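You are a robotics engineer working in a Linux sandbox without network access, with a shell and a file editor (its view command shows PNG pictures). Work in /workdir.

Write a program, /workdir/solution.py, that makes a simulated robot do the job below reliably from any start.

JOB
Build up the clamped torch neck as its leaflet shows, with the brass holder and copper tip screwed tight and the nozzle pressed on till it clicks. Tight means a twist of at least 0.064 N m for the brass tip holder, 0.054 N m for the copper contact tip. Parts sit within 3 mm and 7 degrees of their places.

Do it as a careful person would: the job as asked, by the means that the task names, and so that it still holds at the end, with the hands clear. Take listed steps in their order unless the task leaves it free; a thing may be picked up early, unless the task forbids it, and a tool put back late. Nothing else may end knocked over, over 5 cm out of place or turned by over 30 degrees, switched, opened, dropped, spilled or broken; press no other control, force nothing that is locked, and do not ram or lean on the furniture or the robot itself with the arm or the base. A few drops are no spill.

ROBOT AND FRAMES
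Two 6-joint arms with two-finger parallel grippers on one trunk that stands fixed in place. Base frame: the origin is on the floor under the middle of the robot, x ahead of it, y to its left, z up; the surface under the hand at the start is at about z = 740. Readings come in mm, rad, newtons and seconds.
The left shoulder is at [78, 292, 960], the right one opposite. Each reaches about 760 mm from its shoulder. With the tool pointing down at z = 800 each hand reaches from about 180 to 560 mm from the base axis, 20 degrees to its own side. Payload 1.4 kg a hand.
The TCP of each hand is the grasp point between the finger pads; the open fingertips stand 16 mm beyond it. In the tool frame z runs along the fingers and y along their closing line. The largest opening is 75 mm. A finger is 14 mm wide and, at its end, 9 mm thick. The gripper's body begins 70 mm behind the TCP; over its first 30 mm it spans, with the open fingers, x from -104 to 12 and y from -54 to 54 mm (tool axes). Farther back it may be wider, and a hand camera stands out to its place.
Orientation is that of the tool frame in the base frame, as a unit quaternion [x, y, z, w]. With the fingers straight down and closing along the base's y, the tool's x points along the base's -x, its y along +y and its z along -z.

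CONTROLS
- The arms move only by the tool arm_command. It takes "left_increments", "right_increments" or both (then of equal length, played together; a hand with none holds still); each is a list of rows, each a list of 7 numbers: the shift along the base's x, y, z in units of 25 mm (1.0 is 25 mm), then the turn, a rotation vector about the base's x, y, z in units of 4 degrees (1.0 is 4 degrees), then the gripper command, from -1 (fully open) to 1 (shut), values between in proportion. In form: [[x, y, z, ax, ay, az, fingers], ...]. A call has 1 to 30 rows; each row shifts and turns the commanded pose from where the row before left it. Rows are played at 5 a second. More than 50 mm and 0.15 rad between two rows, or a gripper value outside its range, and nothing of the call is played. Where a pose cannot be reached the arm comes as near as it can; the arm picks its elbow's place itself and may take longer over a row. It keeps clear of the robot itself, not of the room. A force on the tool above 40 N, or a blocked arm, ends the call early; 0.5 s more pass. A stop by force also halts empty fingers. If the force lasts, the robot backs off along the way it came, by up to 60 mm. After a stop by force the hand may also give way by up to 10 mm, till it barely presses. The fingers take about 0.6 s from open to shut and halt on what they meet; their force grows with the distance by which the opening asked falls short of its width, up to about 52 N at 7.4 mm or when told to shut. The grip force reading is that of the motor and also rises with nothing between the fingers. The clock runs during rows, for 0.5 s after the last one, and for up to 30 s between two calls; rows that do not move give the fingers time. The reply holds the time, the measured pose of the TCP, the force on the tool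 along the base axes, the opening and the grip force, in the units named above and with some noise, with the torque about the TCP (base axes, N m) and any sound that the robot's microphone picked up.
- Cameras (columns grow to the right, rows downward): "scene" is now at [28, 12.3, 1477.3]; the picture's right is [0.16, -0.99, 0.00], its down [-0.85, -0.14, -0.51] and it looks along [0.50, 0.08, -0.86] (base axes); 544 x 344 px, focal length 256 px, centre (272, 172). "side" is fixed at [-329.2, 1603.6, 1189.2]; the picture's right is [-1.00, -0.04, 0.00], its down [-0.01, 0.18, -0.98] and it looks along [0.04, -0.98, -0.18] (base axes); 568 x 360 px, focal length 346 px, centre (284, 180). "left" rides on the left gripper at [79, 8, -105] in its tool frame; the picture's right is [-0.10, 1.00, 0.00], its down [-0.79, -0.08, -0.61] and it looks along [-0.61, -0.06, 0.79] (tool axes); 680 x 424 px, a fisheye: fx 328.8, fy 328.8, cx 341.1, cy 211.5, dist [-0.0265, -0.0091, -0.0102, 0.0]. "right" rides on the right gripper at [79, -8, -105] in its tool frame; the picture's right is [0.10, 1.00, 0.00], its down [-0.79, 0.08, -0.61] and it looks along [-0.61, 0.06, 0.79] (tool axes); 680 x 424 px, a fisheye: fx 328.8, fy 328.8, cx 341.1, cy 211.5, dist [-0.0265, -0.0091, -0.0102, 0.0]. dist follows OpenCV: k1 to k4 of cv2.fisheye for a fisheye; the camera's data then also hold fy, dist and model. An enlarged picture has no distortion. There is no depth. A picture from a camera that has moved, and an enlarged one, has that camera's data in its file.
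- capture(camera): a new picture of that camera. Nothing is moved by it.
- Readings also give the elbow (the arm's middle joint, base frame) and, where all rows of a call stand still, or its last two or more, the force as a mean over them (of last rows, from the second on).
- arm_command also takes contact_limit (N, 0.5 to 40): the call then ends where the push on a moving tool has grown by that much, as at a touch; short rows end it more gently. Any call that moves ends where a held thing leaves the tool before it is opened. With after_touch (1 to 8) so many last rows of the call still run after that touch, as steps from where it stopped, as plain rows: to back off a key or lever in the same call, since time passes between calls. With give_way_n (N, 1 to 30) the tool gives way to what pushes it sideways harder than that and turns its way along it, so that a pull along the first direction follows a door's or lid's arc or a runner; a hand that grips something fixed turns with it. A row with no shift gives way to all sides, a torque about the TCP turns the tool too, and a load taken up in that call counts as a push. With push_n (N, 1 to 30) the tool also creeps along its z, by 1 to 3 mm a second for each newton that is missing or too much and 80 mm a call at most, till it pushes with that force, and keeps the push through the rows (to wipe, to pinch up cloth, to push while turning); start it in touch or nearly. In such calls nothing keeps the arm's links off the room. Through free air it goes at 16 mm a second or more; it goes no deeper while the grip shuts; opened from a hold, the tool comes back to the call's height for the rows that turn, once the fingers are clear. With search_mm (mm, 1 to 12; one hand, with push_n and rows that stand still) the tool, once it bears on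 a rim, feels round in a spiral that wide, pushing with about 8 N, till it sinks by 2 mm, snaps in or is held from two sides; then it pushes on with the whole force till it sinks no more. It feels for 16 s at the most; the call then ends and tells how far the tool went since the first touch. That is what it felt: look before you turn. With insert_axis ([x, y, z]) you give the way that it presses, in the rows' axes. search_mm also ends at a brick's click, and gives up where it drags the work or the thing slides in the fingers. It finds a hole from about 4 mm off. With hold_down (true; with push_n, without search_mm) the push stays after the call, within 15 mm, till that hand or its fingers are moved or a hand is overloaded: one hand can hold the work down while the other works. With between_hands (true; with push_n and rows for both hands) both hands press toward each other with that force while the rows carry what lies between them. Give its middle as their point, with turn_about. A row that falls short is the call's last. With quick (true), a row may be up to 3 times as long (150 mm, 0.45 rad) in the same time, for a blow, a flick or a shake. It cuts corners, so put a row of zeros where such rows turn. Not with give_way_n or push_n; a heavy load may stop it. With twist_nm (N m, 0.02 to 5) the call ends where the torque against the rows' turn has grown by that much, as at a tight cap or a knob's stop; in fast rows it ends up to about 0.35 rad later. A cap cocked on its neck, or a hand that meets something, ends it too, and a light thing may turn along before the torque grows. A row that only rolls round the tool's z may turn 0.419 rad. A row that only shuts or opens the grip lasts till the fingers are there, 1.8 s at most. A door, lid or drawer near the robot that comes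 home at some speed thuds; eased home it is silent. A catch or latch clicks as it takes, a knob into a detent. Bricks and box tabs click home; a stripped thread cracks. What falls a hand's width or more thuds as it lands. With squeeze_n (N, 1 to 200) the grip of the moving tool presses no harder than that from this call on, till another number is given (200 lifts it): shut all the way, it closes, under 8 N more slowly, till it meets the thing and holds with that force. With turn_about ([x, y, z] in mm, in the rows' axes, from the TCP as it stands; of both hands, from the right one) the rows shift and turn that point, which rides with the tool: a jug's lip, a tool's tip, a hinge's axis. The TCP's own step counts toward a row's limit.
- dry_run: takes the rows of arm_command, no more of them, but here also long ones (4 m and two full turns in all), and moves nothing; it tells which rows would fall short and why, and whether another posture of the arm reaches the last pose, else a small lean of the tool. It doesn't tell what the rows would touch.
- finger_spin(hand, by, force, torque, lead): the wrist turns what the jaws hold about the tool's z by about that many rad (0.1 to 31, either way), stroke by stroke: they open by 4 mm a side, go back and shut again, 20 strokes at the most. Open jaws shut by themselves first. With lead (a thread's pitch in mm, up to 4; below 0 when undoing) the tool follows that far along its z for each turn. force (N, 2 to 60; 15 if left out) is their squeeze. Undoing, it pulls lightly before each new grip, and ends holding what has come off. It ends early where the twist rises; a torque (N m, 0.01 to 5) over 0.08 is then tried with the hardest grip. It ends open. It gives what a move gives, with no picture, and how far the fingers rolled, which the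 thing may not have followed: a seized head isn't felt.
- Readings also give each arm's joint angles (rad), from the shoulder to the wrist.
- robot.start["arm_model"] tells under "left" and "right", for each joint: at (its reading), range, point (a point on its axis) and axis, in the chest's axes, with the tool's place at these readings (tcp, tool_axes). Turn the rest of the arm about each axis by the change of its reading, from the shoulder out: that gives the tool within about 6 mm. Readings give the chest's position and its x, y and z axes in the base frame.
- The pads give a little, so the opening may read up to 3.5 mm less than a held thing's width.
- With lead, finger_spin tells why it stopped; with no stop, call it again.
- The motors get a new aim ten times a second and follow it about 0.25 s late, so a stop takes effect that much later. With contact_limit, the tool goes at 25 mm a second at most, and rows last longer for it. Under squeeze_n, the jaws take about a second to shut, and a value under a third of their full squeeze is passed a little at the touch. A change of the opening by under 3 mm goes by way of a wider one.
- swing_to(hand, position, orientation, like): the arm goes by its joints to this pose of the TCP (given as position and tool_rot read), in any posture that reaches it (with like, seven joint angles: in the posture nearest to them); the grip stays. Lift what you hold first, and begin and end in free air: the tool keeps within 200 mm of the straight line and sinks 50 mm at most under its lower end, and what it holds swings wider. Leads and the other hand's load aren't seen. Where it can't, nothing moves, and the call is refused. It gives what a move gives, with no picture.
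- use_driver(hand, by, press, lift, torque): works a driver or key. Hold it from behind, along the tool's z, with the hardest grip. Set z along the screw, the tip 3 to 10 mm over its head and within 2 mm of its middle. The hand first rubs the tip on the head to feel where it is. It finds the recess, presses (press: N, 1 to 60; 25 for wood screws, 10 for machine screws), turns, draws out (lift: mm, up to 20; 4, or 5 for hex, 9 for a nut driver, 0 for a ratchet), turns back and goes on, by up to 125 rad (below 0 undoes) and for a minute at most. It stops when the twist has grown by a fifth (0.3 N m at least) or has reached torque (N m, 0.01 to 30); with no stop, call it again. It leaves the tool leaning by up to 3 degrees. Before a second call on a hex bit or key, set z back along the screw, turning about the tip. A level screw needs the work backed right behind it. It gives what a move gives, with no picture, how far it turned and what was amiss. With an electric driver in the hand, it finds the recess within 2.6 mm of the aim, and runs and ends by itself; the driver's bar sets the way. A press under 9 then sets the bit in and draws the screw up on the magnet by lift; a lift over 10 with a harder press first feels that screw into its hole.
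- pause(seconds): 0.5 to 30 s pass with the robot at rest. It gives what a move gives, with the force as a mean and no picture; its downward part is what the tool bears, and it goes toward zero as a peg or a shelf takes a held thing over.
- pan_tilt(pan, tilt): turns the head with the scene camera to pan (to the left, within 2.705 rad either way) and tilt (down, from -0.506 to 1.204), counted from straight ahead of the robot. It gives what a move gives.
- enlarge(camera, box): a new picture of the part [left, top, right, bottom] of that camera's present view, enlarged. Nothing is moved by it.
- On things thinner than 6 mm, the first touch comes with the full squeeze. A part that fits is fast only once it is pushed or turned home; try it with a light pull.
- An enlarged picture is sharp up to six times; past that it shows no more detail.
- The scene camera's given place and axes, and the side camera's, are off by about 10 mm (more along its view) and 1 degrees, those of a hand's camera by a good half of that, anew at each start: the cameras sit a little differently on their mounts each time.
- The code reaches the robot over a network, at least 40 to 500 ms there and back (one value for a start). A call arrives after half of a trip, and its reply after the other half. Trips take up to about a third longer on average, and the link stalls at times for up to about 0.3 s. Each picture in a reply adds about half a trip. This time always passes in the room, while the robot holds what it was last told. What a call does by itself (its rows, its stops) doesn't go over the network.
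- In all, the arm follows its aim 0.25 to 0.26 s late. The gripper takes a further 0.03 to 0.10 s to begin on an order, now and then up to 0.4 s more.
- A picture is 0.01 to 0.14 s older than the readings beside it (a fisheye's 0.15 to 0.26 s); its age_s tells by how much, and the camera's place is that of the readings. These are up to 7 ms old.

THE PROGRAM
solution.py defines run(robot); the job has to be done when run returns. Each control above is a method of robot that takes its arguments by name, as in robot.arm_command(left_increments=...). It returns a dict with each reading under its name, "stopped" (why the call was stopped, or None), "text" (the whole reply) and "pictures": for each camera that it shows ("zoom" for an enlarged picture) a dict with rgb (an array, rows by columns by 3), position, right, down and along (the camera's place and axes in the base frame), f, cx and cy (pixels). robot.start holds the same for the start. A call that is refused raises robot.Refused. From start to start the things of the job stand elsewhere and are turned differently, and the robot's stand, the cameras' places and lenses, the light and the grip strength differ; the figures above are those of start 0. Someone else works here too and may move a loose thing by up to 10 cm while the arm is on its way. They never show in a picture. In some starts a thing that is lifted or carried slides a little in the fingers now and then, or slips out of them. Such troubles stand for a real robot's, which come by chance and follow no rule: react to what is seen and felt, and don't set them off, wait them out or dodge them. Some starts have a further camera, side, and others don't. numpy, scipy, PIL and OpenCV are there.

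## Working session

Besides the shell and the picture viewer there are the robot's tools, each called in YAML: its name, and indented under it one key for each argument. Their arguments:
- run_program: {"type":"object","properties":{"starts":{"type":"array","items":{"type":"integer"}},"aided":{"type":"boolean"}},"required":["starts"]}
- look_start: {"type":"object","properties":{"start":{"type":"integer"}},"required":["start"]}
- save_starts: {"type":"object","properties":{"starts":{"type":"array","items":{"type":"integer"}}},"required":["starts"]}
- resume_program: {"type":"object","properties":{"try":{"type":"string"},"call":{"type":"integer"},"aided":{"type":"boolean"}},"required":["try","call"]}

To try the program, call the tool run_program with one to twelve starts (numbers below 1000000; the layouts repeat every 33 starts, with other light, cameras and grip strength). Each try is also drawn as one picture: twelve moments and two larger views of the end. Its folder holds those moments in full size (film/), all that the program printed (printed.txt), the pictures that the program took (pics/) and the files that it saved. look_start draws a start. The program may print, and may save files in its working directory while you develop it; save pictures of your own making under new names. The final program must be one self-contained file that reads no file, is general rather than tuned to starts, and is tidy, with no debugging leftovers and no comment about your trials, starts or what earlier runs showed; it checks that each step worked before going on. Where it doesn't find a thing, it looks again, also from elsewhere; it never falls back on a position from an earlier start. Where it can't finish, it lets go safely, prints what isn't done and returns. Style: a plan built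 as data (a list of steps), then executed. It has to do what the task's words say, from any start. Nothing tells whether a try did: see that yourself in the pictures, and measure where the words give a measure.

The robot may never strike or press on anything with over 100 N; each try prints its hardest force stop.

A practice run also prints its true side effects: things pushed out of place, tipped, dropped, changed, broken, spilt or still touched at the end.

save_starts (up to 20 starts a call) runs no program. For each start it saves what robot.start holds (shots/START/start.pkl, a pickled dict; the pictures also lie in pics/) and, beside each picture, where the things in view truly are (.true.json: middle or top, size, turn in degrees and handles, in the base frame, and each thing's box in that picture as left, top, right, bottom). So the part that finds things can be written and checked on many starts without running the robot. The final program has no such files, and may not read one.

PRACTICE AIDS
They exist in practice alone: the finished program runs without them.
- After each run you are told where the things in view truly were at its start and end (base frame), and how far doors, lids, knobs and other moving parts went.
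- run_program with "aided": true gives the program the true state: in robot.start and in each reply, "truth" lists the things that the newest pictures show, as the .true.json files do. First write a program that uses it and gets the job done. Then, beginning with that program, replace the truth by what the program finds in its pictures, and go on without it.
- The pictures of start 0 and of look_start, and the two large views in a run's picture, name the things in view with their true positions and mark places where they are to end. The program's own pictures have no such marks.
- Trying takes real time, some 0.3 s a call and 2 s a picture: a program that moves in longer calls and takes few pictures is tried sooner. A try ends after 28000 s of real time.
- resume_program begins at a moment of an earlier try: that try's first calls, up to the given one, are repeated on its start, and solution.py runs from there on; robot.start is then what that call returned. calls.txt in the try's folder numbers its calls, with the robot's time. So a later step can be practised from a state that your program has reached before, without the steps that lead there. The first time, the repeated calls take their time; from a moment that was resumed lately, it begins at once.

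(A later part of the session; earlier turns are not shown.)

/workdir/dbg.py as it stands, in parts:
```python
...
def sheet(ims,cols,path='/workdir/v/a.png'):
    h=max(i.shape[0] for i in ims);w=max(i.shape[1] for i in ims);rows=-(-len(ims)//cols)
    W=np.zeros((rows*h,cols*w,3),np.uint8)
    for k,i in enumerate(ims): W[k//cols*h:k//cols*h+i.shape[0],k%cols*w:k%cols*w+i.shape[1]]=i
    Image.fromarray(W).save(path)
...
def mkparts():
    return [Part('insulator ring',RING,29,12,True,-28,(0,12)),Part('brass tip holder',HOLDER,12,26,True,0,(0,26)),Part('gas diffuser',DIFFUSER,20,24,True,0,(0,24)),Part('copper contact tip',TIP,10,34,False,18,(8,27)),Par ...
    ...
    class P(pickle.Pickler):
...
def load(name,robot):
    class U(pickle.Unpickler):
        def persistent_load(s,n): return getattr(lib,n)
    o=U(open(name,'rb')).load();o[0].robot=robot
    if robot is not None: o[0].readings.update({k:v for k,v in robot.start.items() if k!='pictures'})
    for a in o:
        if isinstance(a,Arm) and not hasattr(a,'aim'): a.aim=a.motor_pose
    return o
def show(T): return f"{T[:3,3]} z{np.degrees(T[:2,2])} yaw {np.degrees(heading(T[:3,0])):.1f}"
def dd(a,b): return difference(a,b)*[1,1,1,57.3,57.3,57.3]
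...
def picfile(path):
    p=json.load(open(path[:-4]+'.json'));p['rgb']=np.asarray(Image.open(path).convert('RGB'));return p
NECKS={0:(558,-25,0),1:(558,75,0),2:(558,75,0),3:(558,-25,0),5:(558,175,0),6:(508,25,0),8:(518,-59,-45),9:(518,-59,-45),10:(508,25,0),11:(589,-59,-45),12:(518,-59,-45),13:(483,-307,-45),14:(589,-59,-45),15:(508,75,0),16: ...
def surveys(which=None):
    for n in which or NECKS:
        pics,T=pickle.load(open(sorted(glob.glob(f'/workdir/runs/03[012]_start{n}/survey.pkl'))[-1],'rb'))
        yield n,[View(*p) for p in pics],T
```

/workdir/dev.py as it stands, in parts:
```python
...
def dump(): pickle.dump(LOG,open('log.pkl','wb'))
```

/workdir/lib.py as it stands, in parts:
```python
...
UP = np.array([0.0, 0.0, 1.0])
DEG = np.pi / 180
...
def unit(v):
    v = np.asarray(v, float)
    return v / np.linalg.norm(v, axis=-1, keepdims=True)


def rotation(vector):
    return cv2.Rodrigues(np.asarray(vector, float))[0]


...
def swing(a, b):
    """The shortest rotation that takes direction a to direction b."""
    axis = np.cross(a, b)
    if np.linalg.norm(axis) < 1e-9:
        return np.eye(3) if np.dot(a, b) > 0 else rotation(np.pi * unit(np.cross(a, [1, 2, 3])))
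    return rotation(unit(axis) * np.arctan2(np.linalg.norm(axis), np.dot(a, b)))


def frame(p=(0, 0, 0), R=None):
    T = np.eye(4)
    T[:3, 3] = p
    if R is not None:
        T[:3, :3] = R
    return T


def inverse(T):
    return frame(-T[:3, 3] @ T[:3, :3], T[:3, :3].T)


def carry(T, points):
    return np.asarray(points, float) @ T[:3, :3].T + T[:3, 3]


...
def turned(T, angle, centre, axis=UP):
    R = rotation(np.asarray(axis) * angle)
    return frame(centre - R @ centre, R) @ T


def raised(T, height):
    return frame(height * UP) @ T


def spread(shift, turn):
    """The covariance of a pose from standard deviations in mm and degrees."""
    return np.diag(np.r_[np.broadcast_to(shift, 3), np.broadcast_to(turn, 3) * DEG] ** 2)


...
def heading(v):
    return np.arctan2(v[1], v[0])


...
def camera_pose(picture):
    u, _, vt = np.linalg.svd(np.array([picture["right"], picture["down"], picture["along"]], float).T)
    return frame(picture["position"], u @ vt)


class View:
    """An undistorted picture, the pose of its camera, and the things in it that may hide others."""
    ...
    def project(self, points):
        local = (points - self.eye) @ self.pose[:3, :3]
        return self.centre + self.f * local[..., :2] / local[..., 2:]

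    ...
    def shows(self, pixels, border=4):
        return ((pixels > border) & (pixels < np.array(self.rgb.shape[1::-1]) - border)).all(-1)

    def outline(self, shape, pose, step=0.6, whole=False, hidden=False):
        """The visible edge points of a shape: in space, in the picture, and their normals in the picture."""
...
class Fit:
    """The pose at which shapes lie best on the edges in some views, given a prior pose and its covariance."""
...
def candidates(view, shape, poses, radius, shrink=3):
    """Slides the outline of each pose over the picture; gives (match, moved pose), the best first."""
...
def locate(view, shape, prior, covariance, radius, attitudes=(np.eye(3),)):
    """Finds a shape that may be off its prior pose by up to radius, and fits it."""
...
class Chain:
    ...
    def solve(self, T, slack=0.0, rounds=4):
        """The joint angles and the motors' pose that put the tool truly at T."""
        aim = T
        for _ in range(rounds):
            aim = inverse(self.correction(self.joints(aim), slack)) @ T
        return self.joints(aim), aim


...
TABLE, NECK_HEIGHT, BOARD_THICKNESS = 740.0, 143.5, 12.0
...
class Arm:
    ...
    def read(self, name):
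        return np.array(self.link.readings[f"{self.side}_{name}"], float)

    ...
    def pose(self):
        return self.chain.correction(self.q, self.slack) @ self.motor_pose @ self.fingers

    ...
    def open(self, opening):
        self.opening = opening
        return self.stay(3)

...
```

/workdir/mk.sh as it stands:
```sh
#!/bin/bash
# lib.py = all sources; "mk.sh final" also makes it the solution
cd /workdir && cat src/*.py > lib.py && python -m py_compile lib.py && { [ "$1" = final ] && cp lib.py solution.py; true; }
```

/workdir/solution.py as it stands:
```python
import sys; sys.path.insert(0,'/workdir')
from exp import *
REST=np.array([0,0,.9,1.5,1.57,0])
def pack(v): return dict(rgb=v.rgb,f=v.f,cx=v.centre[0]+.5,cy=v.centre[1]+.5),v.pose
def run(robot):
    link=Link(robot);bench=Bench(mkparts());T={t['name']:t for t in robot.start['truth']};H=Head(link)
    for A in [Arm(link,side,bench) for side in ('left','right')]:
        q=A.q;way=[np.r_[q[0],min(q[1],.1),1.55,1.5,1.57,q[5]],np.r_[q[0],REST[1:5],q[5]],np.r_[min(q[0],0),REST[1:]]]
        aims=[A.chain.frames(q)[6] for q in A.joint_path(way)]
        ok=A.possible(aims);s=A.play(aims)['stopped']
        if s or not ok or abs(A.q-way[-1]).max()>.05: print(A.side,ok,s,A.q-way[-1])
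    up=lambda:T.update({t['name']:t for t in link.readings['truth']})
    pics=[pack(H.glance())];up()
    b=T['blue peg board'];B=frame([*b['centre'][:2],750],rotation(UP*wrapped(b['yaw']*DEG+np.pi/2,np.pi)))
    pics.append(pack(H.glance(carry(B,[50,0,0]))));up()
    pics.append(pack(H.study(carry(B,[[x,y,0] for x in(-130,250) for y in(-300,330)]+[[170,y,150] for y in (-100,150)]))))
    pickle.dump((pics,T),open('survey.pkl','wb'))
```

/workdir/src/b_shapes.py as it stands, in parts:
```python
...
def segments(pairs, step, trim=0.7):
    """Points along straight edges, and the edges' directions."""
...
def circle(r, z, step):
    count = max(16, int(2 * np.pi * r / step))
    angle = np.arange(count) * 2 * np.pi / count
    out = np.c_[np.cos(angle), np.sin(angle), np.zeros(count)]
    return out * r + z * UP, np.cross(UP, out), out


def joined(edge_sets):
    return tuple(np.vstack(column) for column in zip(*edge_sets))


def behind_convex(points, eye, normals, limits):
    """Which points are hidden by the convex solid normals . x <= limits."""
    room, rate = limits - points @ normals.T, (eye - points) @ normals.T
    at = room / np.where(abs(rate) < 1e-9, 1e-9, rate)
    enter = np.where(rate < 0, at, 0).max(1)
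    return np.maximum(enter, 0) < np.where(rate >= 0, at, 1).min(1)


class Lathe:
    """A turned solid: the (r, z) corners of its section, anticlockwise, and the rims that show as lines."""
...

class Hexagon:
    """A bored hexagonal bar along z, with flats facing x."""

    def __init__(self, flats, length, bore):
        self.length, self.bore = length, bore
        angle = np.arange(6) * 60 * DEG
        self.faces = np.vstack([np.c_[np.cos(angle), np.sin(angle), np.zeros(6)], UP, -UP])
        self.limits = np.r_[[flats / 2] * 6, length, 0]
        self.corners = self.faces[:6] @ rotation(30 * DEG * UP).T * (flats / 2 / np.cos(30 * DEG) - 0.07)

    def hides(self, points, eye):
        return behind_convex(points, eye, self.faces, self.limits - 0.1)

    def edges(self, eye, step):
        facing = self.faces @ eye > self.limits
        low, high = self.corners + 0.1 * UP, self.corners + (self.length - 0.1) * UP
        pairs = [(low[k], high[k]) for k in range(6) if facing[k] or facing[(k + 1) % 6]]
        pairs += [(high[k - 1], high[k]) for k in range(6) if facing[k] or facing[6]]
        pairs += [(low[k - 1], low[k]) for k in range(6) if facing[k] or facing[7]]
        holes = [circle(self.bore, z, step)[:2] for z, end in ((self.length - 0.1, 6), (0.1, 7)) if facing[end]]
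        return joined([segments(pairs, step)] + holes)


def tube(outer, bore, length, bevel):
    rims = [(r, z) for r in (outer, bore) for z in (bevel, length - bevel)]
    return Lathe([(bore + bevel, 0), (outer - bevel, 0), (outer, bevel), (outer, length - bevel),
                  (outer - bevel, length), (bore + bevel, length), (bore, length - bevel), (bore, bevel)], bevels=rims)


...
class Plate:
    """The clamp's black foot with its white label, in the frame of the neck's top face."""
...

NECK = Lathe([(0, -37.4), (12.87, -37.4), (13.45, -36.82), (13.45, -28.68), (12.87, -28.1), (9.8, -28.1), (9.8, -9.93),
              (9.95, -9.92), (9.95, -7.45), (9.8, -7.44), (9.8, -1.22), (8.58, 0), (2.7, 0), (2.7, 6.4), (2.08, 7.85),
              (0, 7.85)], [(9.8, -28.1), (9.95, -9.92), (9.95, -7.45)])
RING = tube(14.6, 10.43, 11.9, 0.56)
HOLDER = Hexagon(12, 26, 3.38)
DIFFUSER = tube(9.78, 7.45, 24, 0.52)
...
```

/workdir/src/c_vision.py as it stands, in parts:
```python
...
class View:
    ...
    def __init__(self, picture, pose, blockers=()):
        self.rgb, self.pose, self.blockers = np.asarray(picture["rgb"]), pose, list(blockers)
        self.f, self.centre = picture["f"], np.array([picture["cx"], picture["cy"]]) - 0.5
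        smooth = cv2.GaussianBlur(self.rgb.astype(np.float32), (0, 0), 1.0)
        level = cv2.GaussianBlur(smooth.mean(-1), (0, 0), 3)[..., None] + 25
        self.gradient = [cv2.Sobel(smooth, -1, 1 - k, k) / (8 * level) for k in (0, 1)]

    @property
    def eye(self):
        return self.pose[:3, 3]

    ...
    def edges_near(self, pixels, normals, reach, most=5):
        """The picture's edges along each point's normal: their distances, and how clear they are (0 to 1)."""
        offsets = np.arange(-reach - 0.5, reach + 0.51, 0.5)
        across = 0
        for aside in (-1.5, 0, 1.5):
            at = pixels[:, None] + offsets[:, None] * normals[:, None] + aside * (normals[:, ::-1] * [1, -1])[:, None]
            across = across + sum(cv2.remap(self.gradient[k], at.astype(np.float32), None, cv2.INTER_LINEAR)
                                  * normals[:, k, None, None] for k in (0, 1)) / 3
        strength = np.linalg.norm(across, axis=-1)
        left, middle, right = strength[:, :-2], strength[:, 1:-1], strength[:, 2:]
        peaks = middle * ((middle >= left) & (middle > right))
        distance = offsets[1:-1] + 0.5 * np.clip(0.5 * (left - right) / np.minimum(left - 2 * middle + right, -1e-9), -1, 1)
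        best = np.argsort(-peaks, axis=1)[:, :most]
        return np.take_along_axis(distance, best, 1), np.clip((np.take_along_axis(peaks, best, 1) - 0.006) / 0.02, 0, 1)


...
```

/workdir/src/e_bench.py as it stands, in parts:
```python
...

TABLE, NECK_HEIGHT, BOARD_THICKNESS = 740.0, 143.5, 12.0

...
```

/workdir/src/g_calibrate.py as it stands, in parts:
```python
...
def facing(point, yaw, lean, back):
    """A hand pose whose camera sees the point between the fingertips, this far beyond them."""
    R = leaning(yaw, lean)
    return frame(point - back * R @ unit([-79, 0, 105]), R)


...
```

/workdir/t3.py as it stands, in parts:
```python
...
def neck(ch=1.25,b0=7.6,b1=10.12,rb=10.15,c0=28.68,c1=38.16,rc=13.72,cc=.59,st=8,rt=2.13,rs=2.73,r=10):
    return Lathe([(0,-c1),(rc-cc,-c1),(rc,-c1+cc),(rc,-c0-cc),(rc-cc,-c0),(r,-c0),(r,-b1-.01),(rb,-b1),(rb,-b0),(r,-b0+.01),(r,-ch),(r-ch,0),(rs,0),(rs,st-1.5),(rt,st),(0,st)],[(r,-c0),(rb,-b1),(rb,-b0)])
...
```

View /workdir/v/a.png

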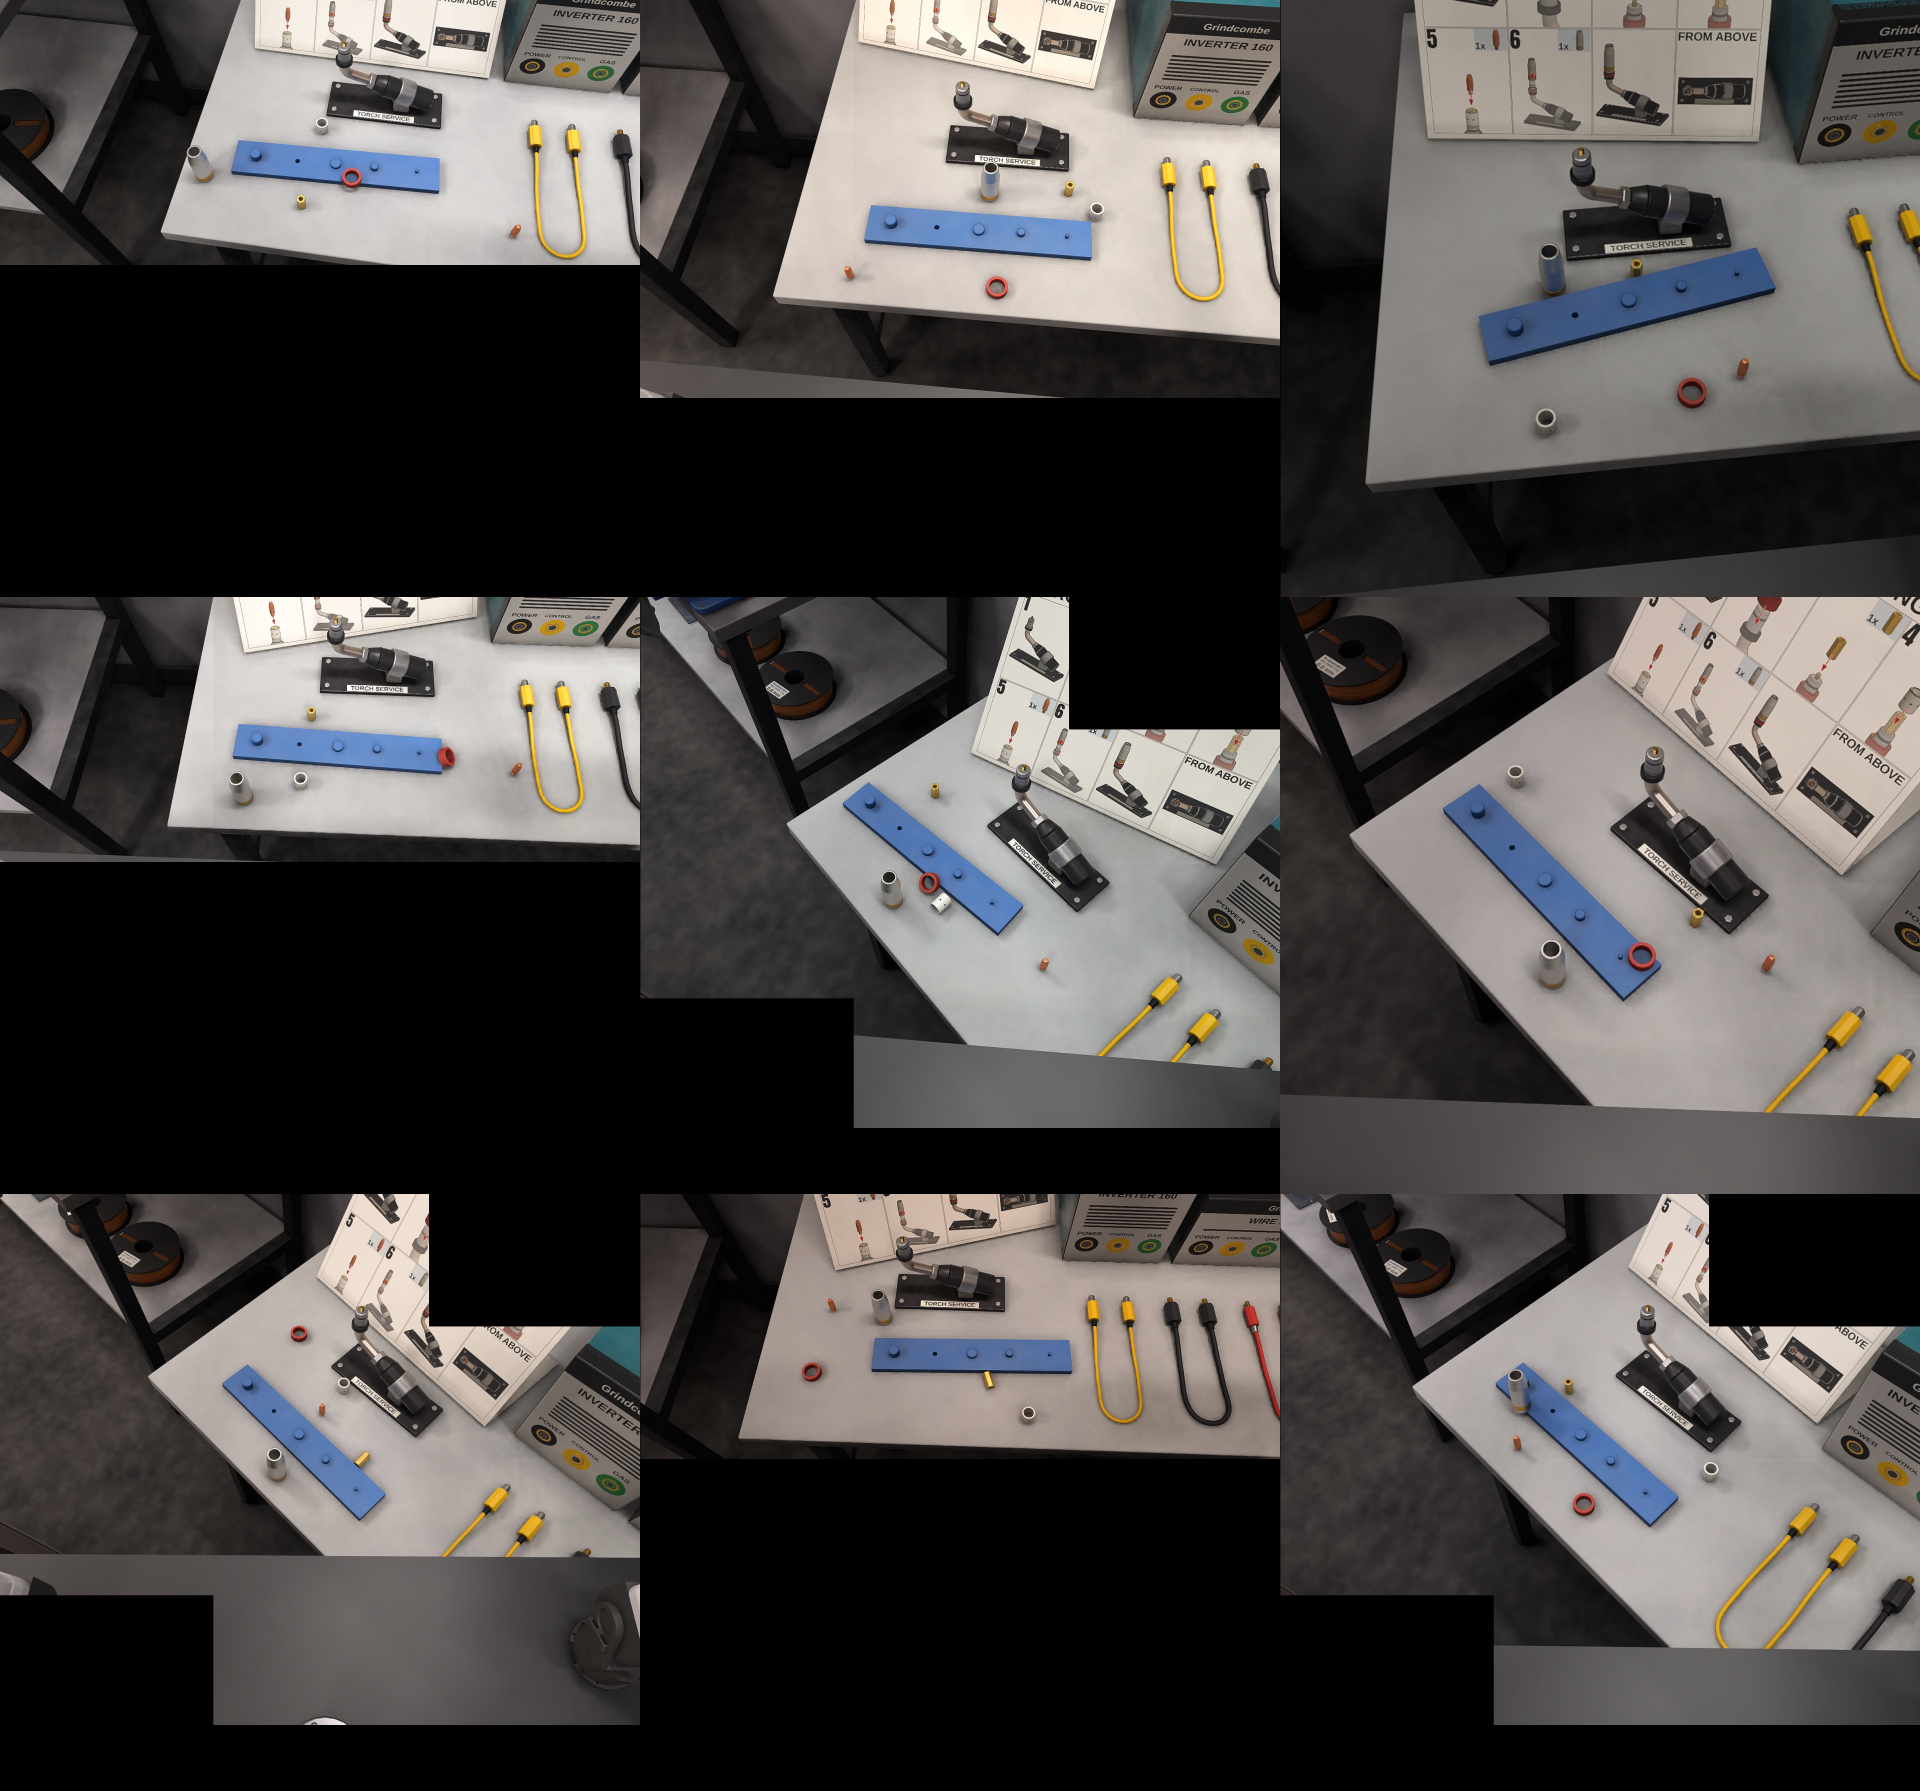

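```bash
cd /workdir && python - <<'E'
import re
s=open('src/b_shapes.py').read()
a=s.index('class Hexagon:');b=s.index('def tube(')
s=s[:a]+'''class Prism:
    """A bar along z whose sides stand at even angles, this far from its axis; the first one faces x."""

    def __init__(self, sides, length, bore=None, stride=1):
        self.length, self.bore, self.stride, self.count = length, bore, stride, len(sides)
        angle = np.arange(self.count) * 2 * np.pi / self.count
        self.faces = np.vstack([np.c_[np.cos(angle), np.sin(angle), 0 * angle], UP, -UP])
        self.limits = np.r_[sides, length, 0]
        meeting = [[k, (k + 1) % self.count, -1] for k in range(self.count)]
        self.corners = np.array([np.linalg.solve(self.faces[three], self.limits[three] - 0.07) for three in meeting])

    def hides(self, points, eye):
        return behind_convex(points, eye, self.faces, self.limits - 0.1)

    def edges(self, eye, step):
        *facing, top, bottom = self.faces @ eye > self.limits
        low, high, sides = self.corners, self.corners + (self.length - 0.15) * UP, range(self.count)
        pairs = [(low[k - 1], high[k - 1]) for k in sides if facing[k - 1] or facing[k]]
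        pairs += [(high[k - 1], high[k]) for k in sides if facing[k] or top]
        pairs += [(low[k - 1], low[k]) for k in sides if facing[k] or bottom]
        holes = [circle(self.bore, z, step)[:2] for z, seen in ((self.length, top), (0, bottom)) if seen and self.bore]
        return joined([segments(pairs, step * self.stride)] + holes)


'''+s[b:]
s=s.replace("HOLDER = Hexagon(12, 26, 3.38)","HOLDER = Prism([6] * 6, 26, bore=3.38)").replace("NECK = Lathe(","PLATE = Plate()\nBOARD = Prism([160, 28, 160, 28], 12, stride=4)\nNECK = Lathe(")
open('src/b_shapes.py','w').write(s)
s=open('src/e_bench.py').read().replace('143.5, 12.0','143.0, 12.0');open('src/e_bench.py','w').write(s)
s=open('src/g_calibrate.py').read().replace('Plate()','PLATE');open('src/g_calibrate.py','w').write(s)
E
cat >> src/h_survey.py <<'E'


def top_view(view, place, half, step):
    """The picture laid flat on the x-y plane of a frame, and the point that each of its cells shows."""
    x, y = np.meshgrid(*(np.arange(-size, size + 1, step) for size in half), indexing="ij")
    points = carry(place, np.dstack([x, y, 0 * x]))
    ahead = (points - view.eye) @ view.pose[:3, 2] > 100
    pixels = np.where(ahead[..., None], view.project(points), -9).astype(np.float32)
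    blur = max(0.3, 0.4 * step * view.f / np.linalg.norm(place[:3, 3] - view.eye))
    return cv2.remap(cv2.GaussianBlur(view.rgb, (0, 0), blur), pixels, None, cv2.INTER_LINEAR).astype(np.float32), points


def best_slabs(level, points, half, step, yaws, count):
    """Where a rectangle is higher in a top view's level than all that lies round it; the best places first."""
    reach = int((max(half) + 25) * 1.1 / step)
    cells = np.dstack(np.meshgrid(*[np.arange(-reach, reach + 1) * step] * 2, indexing="ij"))
    level = cv2.copyMakeBorder(level, *[reach] * 4, cv2.BORDER_REPLICATE)
    matches = []
    for yaw in yaws:
        beyond = abs(cells @ rotation(yaw * UP)[:2, :2]) - half
        near, inside = (beyond.max(-1) > 4) & (beyond.max(-1) < 25), beyond.max(-1) < 0
        ends = near & (beyond[..., np.argmin(half)] < 0)
        means = [cv2.matchTemplate(level, (area / area.sum()).astype(np.float32), cv2.TM_CCORR)
                 for area in (inside, near & ~ends, ends)]
        matches.append(means[0] - 0.6 * means[1] - 0.4 * means[2])
    matches, found = np.array(matches), []
    for _ in range(count):
        turn, row, column = np.unravel_index(matches.argmax(), matches.shape)
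        found.append((points[row, column], yaws[turn]))
        matches[:, np.linalg.norm(points - points[row, column], axis=-1) < 60] = -np.inf
    return found


def clamp_guesses(view):
    """Poses that the neck may have, from dark slabs on a light ground in a wide picture."""
    flat, points = top_view(view, frame([500, 0, TABLE + 5]), (400, 800), 5)
    level = flat.mean(-1)
    darkness = -np.minimum(level / np.percentile(level, 80), 1.0)
    slabs = best_slabs(darkness, points, Plate.HALF, 5, np.arange(-90, 91, 7.5) * DEG, 4)
    return [frame(point, rotation(yaw * UP)) @ frame(-Plate.CENTRE - 5 * UP) for point, yaw in slabs]


def fit_clamp(view, guess):
    """Fits the clamp's foot and the neck together."""
    foot = carry(guess, Plate.CENTRE)
    turns = [turned(guess, angle * DEG, foot) for angle in range(-12, 13, 2)]
    doubt = spread(25, [1.5, 1.5, 3])
    start = Fit([(view, PLATE)], candidates(view, PLATE, turns, 30)[0][1], doubt).pose
    top = locate(view, NECK, start, spread(8, 1.5), 9).pose
    start = frame(top[:3, 3], swing(carry(start, Plate.CENTRE) - start[:3, 3], carry(start, Plate.CENTRE) - top[:3, 3])
                  @ start[:3, :3])
    return Fit([(view, PLATE), (view, NECK)], frame(start[:3, 3], rotation(heading(start[:3, 0]) * UP)), doubt, start)
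E
./mk.sh; cat > t5.py <<'E'
from dbg import *
import time
for n,V,T in surveys():
    N=frame([*NECKS[n][:2],883],rotation(NECKS[n][2]*DEG*UP));t=time.time()
    G=clamp_guesses(V[0]);e=[np.linalg.norm(dd(g,N)[:3]) for g in G];k=int(np.argmin(e));t1=time.time()-t
    f=fit_clamp(V[2],G[k]);R=swing(f.pose[:3,2],UP);E=frame(V[2].eye-R@V[2].eye,R);E=raised(E,883-(E@f.pose)[2,3])
    print(n,k,dd(G[k],N)[[0,1,5]],'fit',round(f.score,2),dd(f.pose,N),'->',dd(E@f.pose,N)[[0,1,5]],'dz %.1f'%(carry(E,V[2].eye)-V[2].eye)[2],'%.1f %.1f'%(t1,time.time()-t))
E
python t5.py
```

```text
0 0 [7. 0. 0.] fit 0.97 [ 3.09 -1.04  4.31  0.24 -0.53  0.18] -> [-2.43 -3.57  0.18] dz 0.6 0.2 1.3
1 0 [-8.  5.  0.] fit 0.93 [ -1.94   5.06 -10.68  -0.27   0.39   0.41] -> [2.18 7.98 0.41] dz 6.8 0.2 1.2
2 0 [-3.  0.  0.] fit 0.95 [  9.07  -2.02 -14.17   0.55  -0.35   0.25] -> [ 5.35 -7.91  0.25] dz 18.0 0.2 1.2
3 0 [ 32. -20.   0.] fit 0.98 [  8.82 -17.11   6.83  -0.93  -0.34  -0.67] -> [ 5.32 -7.43 -0.67] dz -3.2 0.2 1.2
5 0 [12. 15.  0.] fit 0.97 [10.6  12.95  0.9   0.37 -0.44  0.09] -> [5.96 9.1  0.09] dz 4.3 0.2 1.2
6 0 [22.  0.  0.] fit 0.94 [25.66 -2.94 -8.94  0.43 -0.57 -0.08] -> [19.67 -7.49 -0.08] dz 14.0 0.2 1.2
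8 0 [-8.5  8.5  0. ] fit 0.98 [  5.98   5.54 -19.03   0.03  -0.5    0.12] -> [0.55 5.25 0.12] dz 23.3 0.2 1.3
9 0 [-8.5  8.5  0. ] fit 0.98 [  2.27   9.2  -18.48   0.41   0.67   0.8 ] -> [9.49 4.89 0.8 ] dz 12.3 0.2 1.2
10 0 [22.  5.  0.] fit 0.92 [ 2.53  5.94  4.9   0.21 -0.49  1.26] -> [-2.49  3.71  1.26] dz -0.7 0.2 1.2
11 0 [-4.5 13.5  0. ] fit 0.95 [-7.5  13.01  1.03  0.49  0.16  0.48] -> [-5.82  7.97  0.48] dz -2.9 0.2 1.3
12 0 [ 32.53 -33.39  -7.5 ] fit 0.94 [ 18.92 -14.32   9.94   0.06  -0.56  -0.31] -> [ 13.24 -14.94  -0.31] dz -5.1 0.2 1.3
13 0 [-0.39  7.53  7.5 ] fit 0.93 [ 5.24  3.98 -6.21  0.2   0.1   0.22] -> [6.32 1.91 0.22] dz 4.5 0.2 1.2
14 0 [ 26.53 -13.39  -7.5 ] fit 0.99 [11.85  1.61  0.01 -0.63 -0.75  1.13] -> [3.86 8.18 1.13] dz 8.0 0.2 1.2
15 0 [ 7. 15.  0.] fit 0.96 [ 5.22 18.43 -4.17  0.48 -0.23  0.52] -> [ 2.8  13.45  0.52] dz 6.8 0.2 1.3
16 0 [-26.5  -3.5   0. ] fit 0.97 [-18.76   3.98 -13.63  -0.29   1.12   1.13] -> [-6.93  7.16  1.13] dz 4.0 0.2 1.2
17 0 [-23.  10.   0.] fit 0.94 [ -7.35   4.45 -20.7    0.43   0.94  -0.2 ] -> [ 2.68 -0.2  -0.2 ] dz 12.3 0.2 1.2
18 0 [2. 5. 0.] fit 0.96 [ 19.74   1.5  -16.66   0.69  -0.06   0.2 ] -> [19.12 -5.91  0.2 ] dz 18.6 0.2 1.2
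19 0 [ 26.53 -38.39  -7.5 ] fit 0.96 [ 10.   -18.74   6.79  -0.97  -0.31  -0.92] -> [ 6.89 -8.64 -0.92] dz -2.6 0.2 1.2
```

```bash
cd /workdir && cat >> src/h_survey.py <<'E'


def levelling(view, neck):
    """What corrects a camera's pose so that the neck, as it sees it, stands upright on the table."""
    R = swing(neck[:3, 2], UP)
    error = frame(view.eye - R @ view.eye, R)
    return raised(error, TABLE + NECK_HEIGHT - (error @ neck)[2, 3])


def find_board(view, neck):
    """The pose of the blue peg board, with x towards the end of the thin peg; None if it does not show."""
    flat, points = top_view(view, neck @ frame([-140, -30, BOARD_THICKNESS - NECK_HEIGHT]), (180, 300), 3)
    blue = np.clip(3 * np.log((flat[..., 2] + 10) / (flat[..., 0] + 10)) - 0.6, 0, 1)
    (point, yaw), = best_slabs(blue, points, (28, 160), 3, np.arange(-45, 46, 2.5) * DEG, 1)
    guess = frame(point - BOARD_THICKNESS * UP, rotation((yaw - np.pi / 2) * UP) @ neck[:3, :3])
    doubt = spread([5, 5, 0.2], [0.1, 0.1, 2])
    fit = Fit([(view, BOARD)], guess, doubt, candidates(view, BOARD, [guess], 8)[0][1])
    if fit.score < 0.55:
        return None
    hole, peg = (top_view(view, fit.pose @ frame([x, 0, BOARD_THICKNESS]), (2, 2), 1)[0].mean() for x in (-64, 64))
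    return fit.pose if hole < peg else turned(fit.pose, np.pi, fit.pose[:3, 3])
E
./mk.sh; cat > t6.py <<'E'
from dbg import *
out={}
for n,V,T in surveys():
    N=frame([*NECKS[n][:2],883],rotation(NECKS[n][2]*DEG*UP));v=V[2]
    f=fit_clamp(v,clamp_guesses(V[0])[0]);E=levelling(v,f.pose);v.pose=E@v.pose;neck=E@f.pose
    B=find_board(v,neck);t=T['blue peg board'];Bt=frame([*t['centre'][:2],740],rotation(t['yaw']*DEG*UP))
    print(n,dd(N@inverse(neck)@B,Bt));out[n]=(v.pose,neck,B)
pickle.dump(out,open('heads.pkl','wb'))
E
python t6.py
```

```text
0 [-0.04 -2.2   0.03 -0.01 -0.05 -0.48]
1 [-0.16 -2.01  0.02  0.   -0.04  0.12]
2 [-0.61 -2.04  0.03 -0.   -0.05  0.09]
3 [ 0.92 -0.03  0.03 -0.01 -0.03  0.32]
5 [-0.07 -1.85  0.03 -0.   -0.05  0.  ]
6 [-0.18  0.75  0.03 -0.   -0.04 -0.37]
8 [   0.41   -1.22    0.03   -0.05   -0.02 -179.84]
9 [  0.25  -1.27   0.03   0.05   0.01 179.77]
10 [-0.07 -1.8   0.03 -0.   -0.04  0.05]
11 [   0.58   -1.43    0.03   -0.04   -0.01 -179.53]
12 [-3.78 -2.24  0.02 -0.02 -0.02 -0.14]
13 [ 0.73 -0.09  0.03 -0.04 -0.04 -0.01]
14 [   0.82   -1.79    0.03   -0.05   -0.01 -179.98]
15 [ 0.58 -1.63  0.03  0.   -0.04  0.13]
16 [ 0.76 -0.71  0.03  0.03 -0.03 -0.02]
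17 [-0.64 -2.17  0.02 -0.   -0.04  0.05]
18 [ 0.29 -2.8   0.02  0.   -0.04  0.43]
19 [-2.88 -2.54  0.02 -0.02 -0.02  0.03]
```

```bash
cd /workdir && python - <<'E'
from dbg import *
H=pickle.load(open('heads.pkl','rb'));ims=[]
for n,V,T in surveys([0,5,13,14]):
    v=V[2];v.pose,neck,B=H[n]
    if n==14: B=turned(B,np.pi,B[:3,3])
    im=top_view(v,B@frame([0,0,12],rotation(-np.pi/2*UP)),(36,170),.25)[0].astype(np.uint8).copy()
    for x in(-128,-64,0,64,128): cv2.drawMarker(im,(int((170+x)*4),144),(255,255,0),0,14)
    e=carry(inverse(B),v.eye);print(n,e,[(x,np.round((np.array([x,0])-e[:2])/e[2]*10,1)) for x in(-128,0,64,128)]);ims.append(im)
sheet(ims,1)
E
```

```text
0 [ -84.16 -395.26  742.66] [(-128, array([-0.6,  5.3])), (0, array([1.1, 5.3])), (64, array([2. , 5.3])), (128, array([2.9, 5.3]))]
5 [ 135.98 -382.65  745.91] [(-128, array([-3.5,  5.1])), (0, array([-1.8,  5.1])), (64, array([-1. ,  5.1])), (128, array([-0.1,  5.1]))]
13 [ 124.3  -366.02  744.87] [(-128, array([-3.4,  4.9])), (0, array([-1.7,  4.9])), (64, array([-0.8,  4.9])), (128, array([0. , 4.9]))]
14 [ 329.37 -287.05  751.03] [(-128, array([-6.1,  3.8])), (0, array([-4.4,  3.8])), (64, array([-3.5,  3.8])), (128, array([-2.7,  3.8]))]
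```

View /workdir/v/a.png

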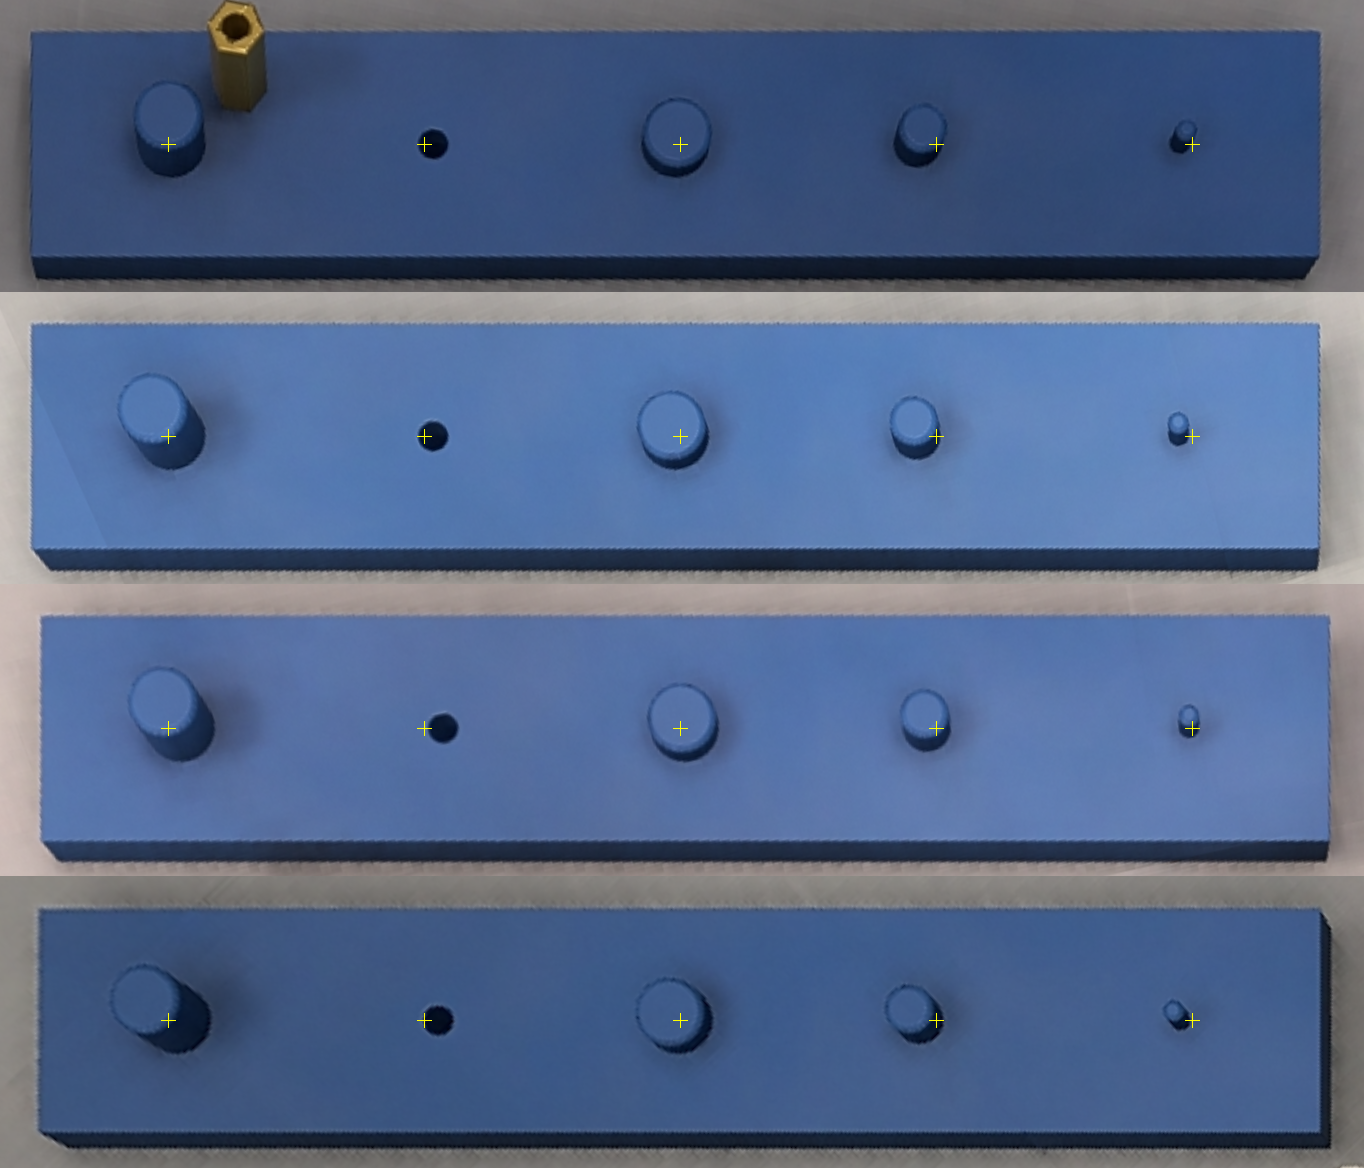

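```bash
cd /workdir && python - <<'E'
s=open('src/c_vision.py').read()
s=s.replace('''        level = cv2.GaussianBlur(smooth.mean(-1), (0, 0), 3)[..., None] + 25
        self.gradient = [cv2.Sobel(smooth, -1, 1 - k, k) / (8 * level) for k in (0, 1)]
''','''        self.level = cv2.GaussianBlur(smooth.mean(-1), (0, 0), 3) + 25
        self.gradient = [cv2.Sobel(smooth, -1, 1 - k, k) / 8 for k in (0, 1)]
''')
s=s.replace('''        peaks = middle * ((middle >= left) & (middle > right))
''','''        level = cv2.remap(self.level, at.astype(np.float32), None, cv2.INTER_LINEAR, borderValue=255)
        peaks = middle * ((middle >= left) & (middle > right)) / level[:, 1:-1]
''')
open('src/c_vision.py','w').write(s)
s=open('src/h_survey.py').read().replace("(-64, 64)","(-60, 60)");open('src/h_survey.py','w').write(s)
E
./mk.sh; cat > t6.py <<'E'
from dbg import *
out={};D=[]
for n,V,T in surveys():
    N=frame([*NECKS[n][:2],883],rotation(NECKS[n][2]*DEG*UP));v=V[2];eye=v.eye.copy()
    f=fit_clamp(v,clamp_guesses(V[0])[0]);E=levelling(v,f.pose);v.pose=E@v.pose;neck=E@f.pose
    B=find_board(v,neck);t=T['blue peg board'];Bt=frame([*t['centre'][:2],740],rotation(t['yaw']*DEG*UP))
    g=Fit([(v,BOARD)],B,spread(8,[.1,.1,1]));D.append([v.eye[2]-eye[2],g.pose[2,3]-740])
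    print(n,dd(N@inverse(neck)@B,Bt)[[0,1,5]],np.array(D[-1]),round(f.score,2),round(g.score,2));out[n]=(v.pose,neck,B)
print(np.mean(D,0),np.std(D,0))
pickle.dump(out,open('heads.pkl','wb'))
E
python t6.py
```

```text
0 [ 0.16 -2.09 -0.48] [0.19 5.43] 0.97 0.99
1 [ 0.03 -1.93  0.12] [6.42 5.36] 0.95 0.97
2 [-0.37 -1.87  0.08] [17.56  5.55] 0.96 1.0
3 [ 1.29 -0.31  0.32] [-3.89  0.66] 0.98 1.0
5 [ 0.09 -1.72  0.  ] [4.23 4.84] 0.97 1.0
6 [ 0.01  0.6  -0.38] [13.6   5.18] 0.95 0.98
8 [ 0.65 -1.28  0.13] [22.9  0.2] 0.98 0.96
9 [ 0.6  -1.29 -0.28] [11.84  0.68] 0.97 0.98
10 [ 0.12 -1.66  0.02] [-1.26  5.12] 0.94 1.0
11 [ 0.88 -1.32  0.45] [-2.91  0.66] 0.94 0.99
12 [ 0.09 -1.69 -0.08] [-8.3   1.13] 0.95 0.99
13 [ 0.77 -0.3  -0.01] [4.36 4.8 ] 0.93 1.0
14 [ 1.17 -1.74  0.  ] [7.87 0.85] 0.98 0.99
15 [0.63 0.64 0.11] [6.53 4.89] 0.96 1.0
16 [ 0.93 -0.57  0.02] [3.83 5.07] 0.97 0.96
17 [-0.39 -2.07  0.06] [11.85  6.46] 0.94 1.0
18 [ 0.41 -2.66  0.42] [18.33  5.53] 0.97 0.99
19 [ 1.04 -1.76  0.05] [-5.19  0.96] 0.97 0.94
[6.   3.52] [8.52 2.26]
```

```bash
cd /workdir && cat > t7.py <<'E'
from dbg import *
H=pickle.load(open('heads.pkl','rb'));parts=mkparts();S={p.name:[] for p in parts};S['yellow plug']=[];S['blue peg board']=[]
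ims=[]
for n,V,T in surveys():
    v=V[2];v.pose,neck,B=H[n];N=frame([*NECKS[n][:2],883],rotation(NECKS[n][2]*DEG*UP));M=neck@inverse(N)
    flat,_=top_view(v,neck@frame([-120,-30,-143]),(120,220),5);g=np.median(flat.reshape(-1,3),0)
    L=np.log((cv2.GaussianBlur(v.rgb,(0,0),1.2)+4.)/(g+4))
    for name in S:
        if name not in T: continue
        c=v.project(carry(M,T[name]['centre']));r=int(v.f/850*(10 if 'ring' in name else 3))
        if 'nozzle' in name: c=v.project(carry(M,T[name]['centre'])-28*UP-13*unit(np.r_[carry(M,T[name]['centre'])[:2]-v.eye[:2],0]))
        if 'board' in name: c=v.project(carry(B,[30,0,12]))
        u,w=c.astype(int);P=L[w-r:w+r+1,u-r:u+r+1].reshape(-1,3)
        if not len(P): continue
        F=np.c_[P[:,0]-P[:,1],P[:,1]-P[:,2],P.mean(1)];k=np.argsort(-np.hypot(F[:,0],F[:,1]))[:len(F)//2];S[name].append(np.median(F[k],0))
        if name in [p.name for p in parts]:
            c=v.project(carry(M,T[name]['centre'])).astype(int);ims.append(cv2.resize(v.rgb[c[1]-50:c[1]+50,c[0]-50:c[0]+50],(100,100)))
    print(n,g,end=' ')
for name,s in S.items(): s=np.array(s);print('\n',name,'med',np.median(s,0),'lo',np.percentile(s,5,axis=0),'hi',np.percentile(s,95,axis=0),end='')
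sheet(ims,15)
E
python t7.py
```

```text
0 [119. 116. 118.] 1 [202. 198. 199.] 2 [214. 203. 198.] 3 [128. 125. 125.] 5 [187. 182. 179.] 6 [196. 192. 198.] 8 [174. 175. 177.] 9 [161. 153. 154.] 10 [191. 184. 185.] 11 [134. 130. 129.] 12 [180. 172. 171.] 13 [175. 162. 162.] 14 [136. 132. 132.] 15 [179. 174. 173.] 16 [123. 118. 123.] 17 [186. 178. 176.] 18 [164. 150. 145.] 19 [174. 168. 171.] 
 insulator ring med [ 0.83  0.14 -0.93] lo [ 0.59  0.03 -1.67] hi [ 1.09  0.2  -0.58]
 brass tip holder med [ 0.17  0.65 -0.54] lo [ 0.1   0.55 -0.82] hi [ 0.2   0.73 -0.23]
 gas diffuser med [ 0.03  0.08 -0.78] lo [ 0.01  0.04 -1.12] hi [ 0.05  0.11 -0.21]
 copper contact tip med [ 0.56  0.46 -0.73] lo [ 0.53  0.4  -0.96] hi [ 0.58  0.5  -0.59]
 conical nozzle med [ 0.25  0.7  -0.85] lo [ 0.15  0.42 -1.3 ] hi [ 0.27  0.79 -0.77]
 yellow plug med [ 0.24  1.69 -0.44] lo [ 0.16  1.26 -0.57] hi [ 0.26  2.13 -0.28]
 blue peg board med [-0.38 -0.39 -0.35] lo [-0.41 -0.43 -0.44] hi [-0.33 -0.35 -0.31]
```

View /workdir/v/a.png

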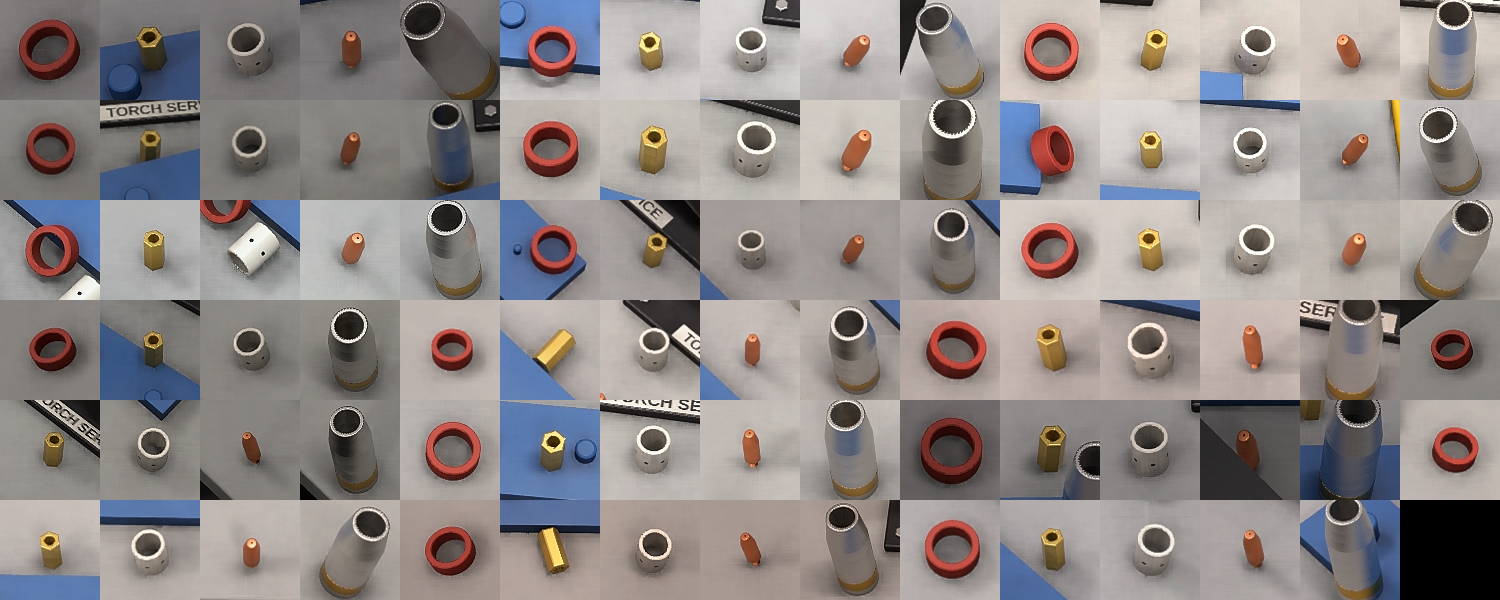

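```bash
cd /workdir && python - <<'E'
from dbg import *
ims=[]
S=Prism([150,400,150,400],80,stride=20)
def ov(p,v,crop):
    im=(255*(cv2.resize(v.rgb,None,fx=3,fy=3,interpolation=cv2.INTER_CUBIC)/255.)**.5).astype(np.uint8)
    _,px,_=v.outline(S,frame([0,0,810]))
    for u in px: cv2.circle(im,tuple(int(x) for x in (u+.5)*3),1,(255,255,0),-1)
    return im[crop[1]:crop[1]+500,crop[0]:crop[0]+900]
for n,c in ((16,(200,580)),(10,(400,580)),(14,(150,250))):
    p=picfile(f'shots/{n}/pics/000_side.png');ims.append(ov(p,View(p,camera_pose(p)),c))
p=picfile(f'shots/16/pics/000_scene.png');ims.append(ov(p,View(p,camera_pose(p)),(200,530)))
sheet(ims,2)
E
```

```text
(no output)
```

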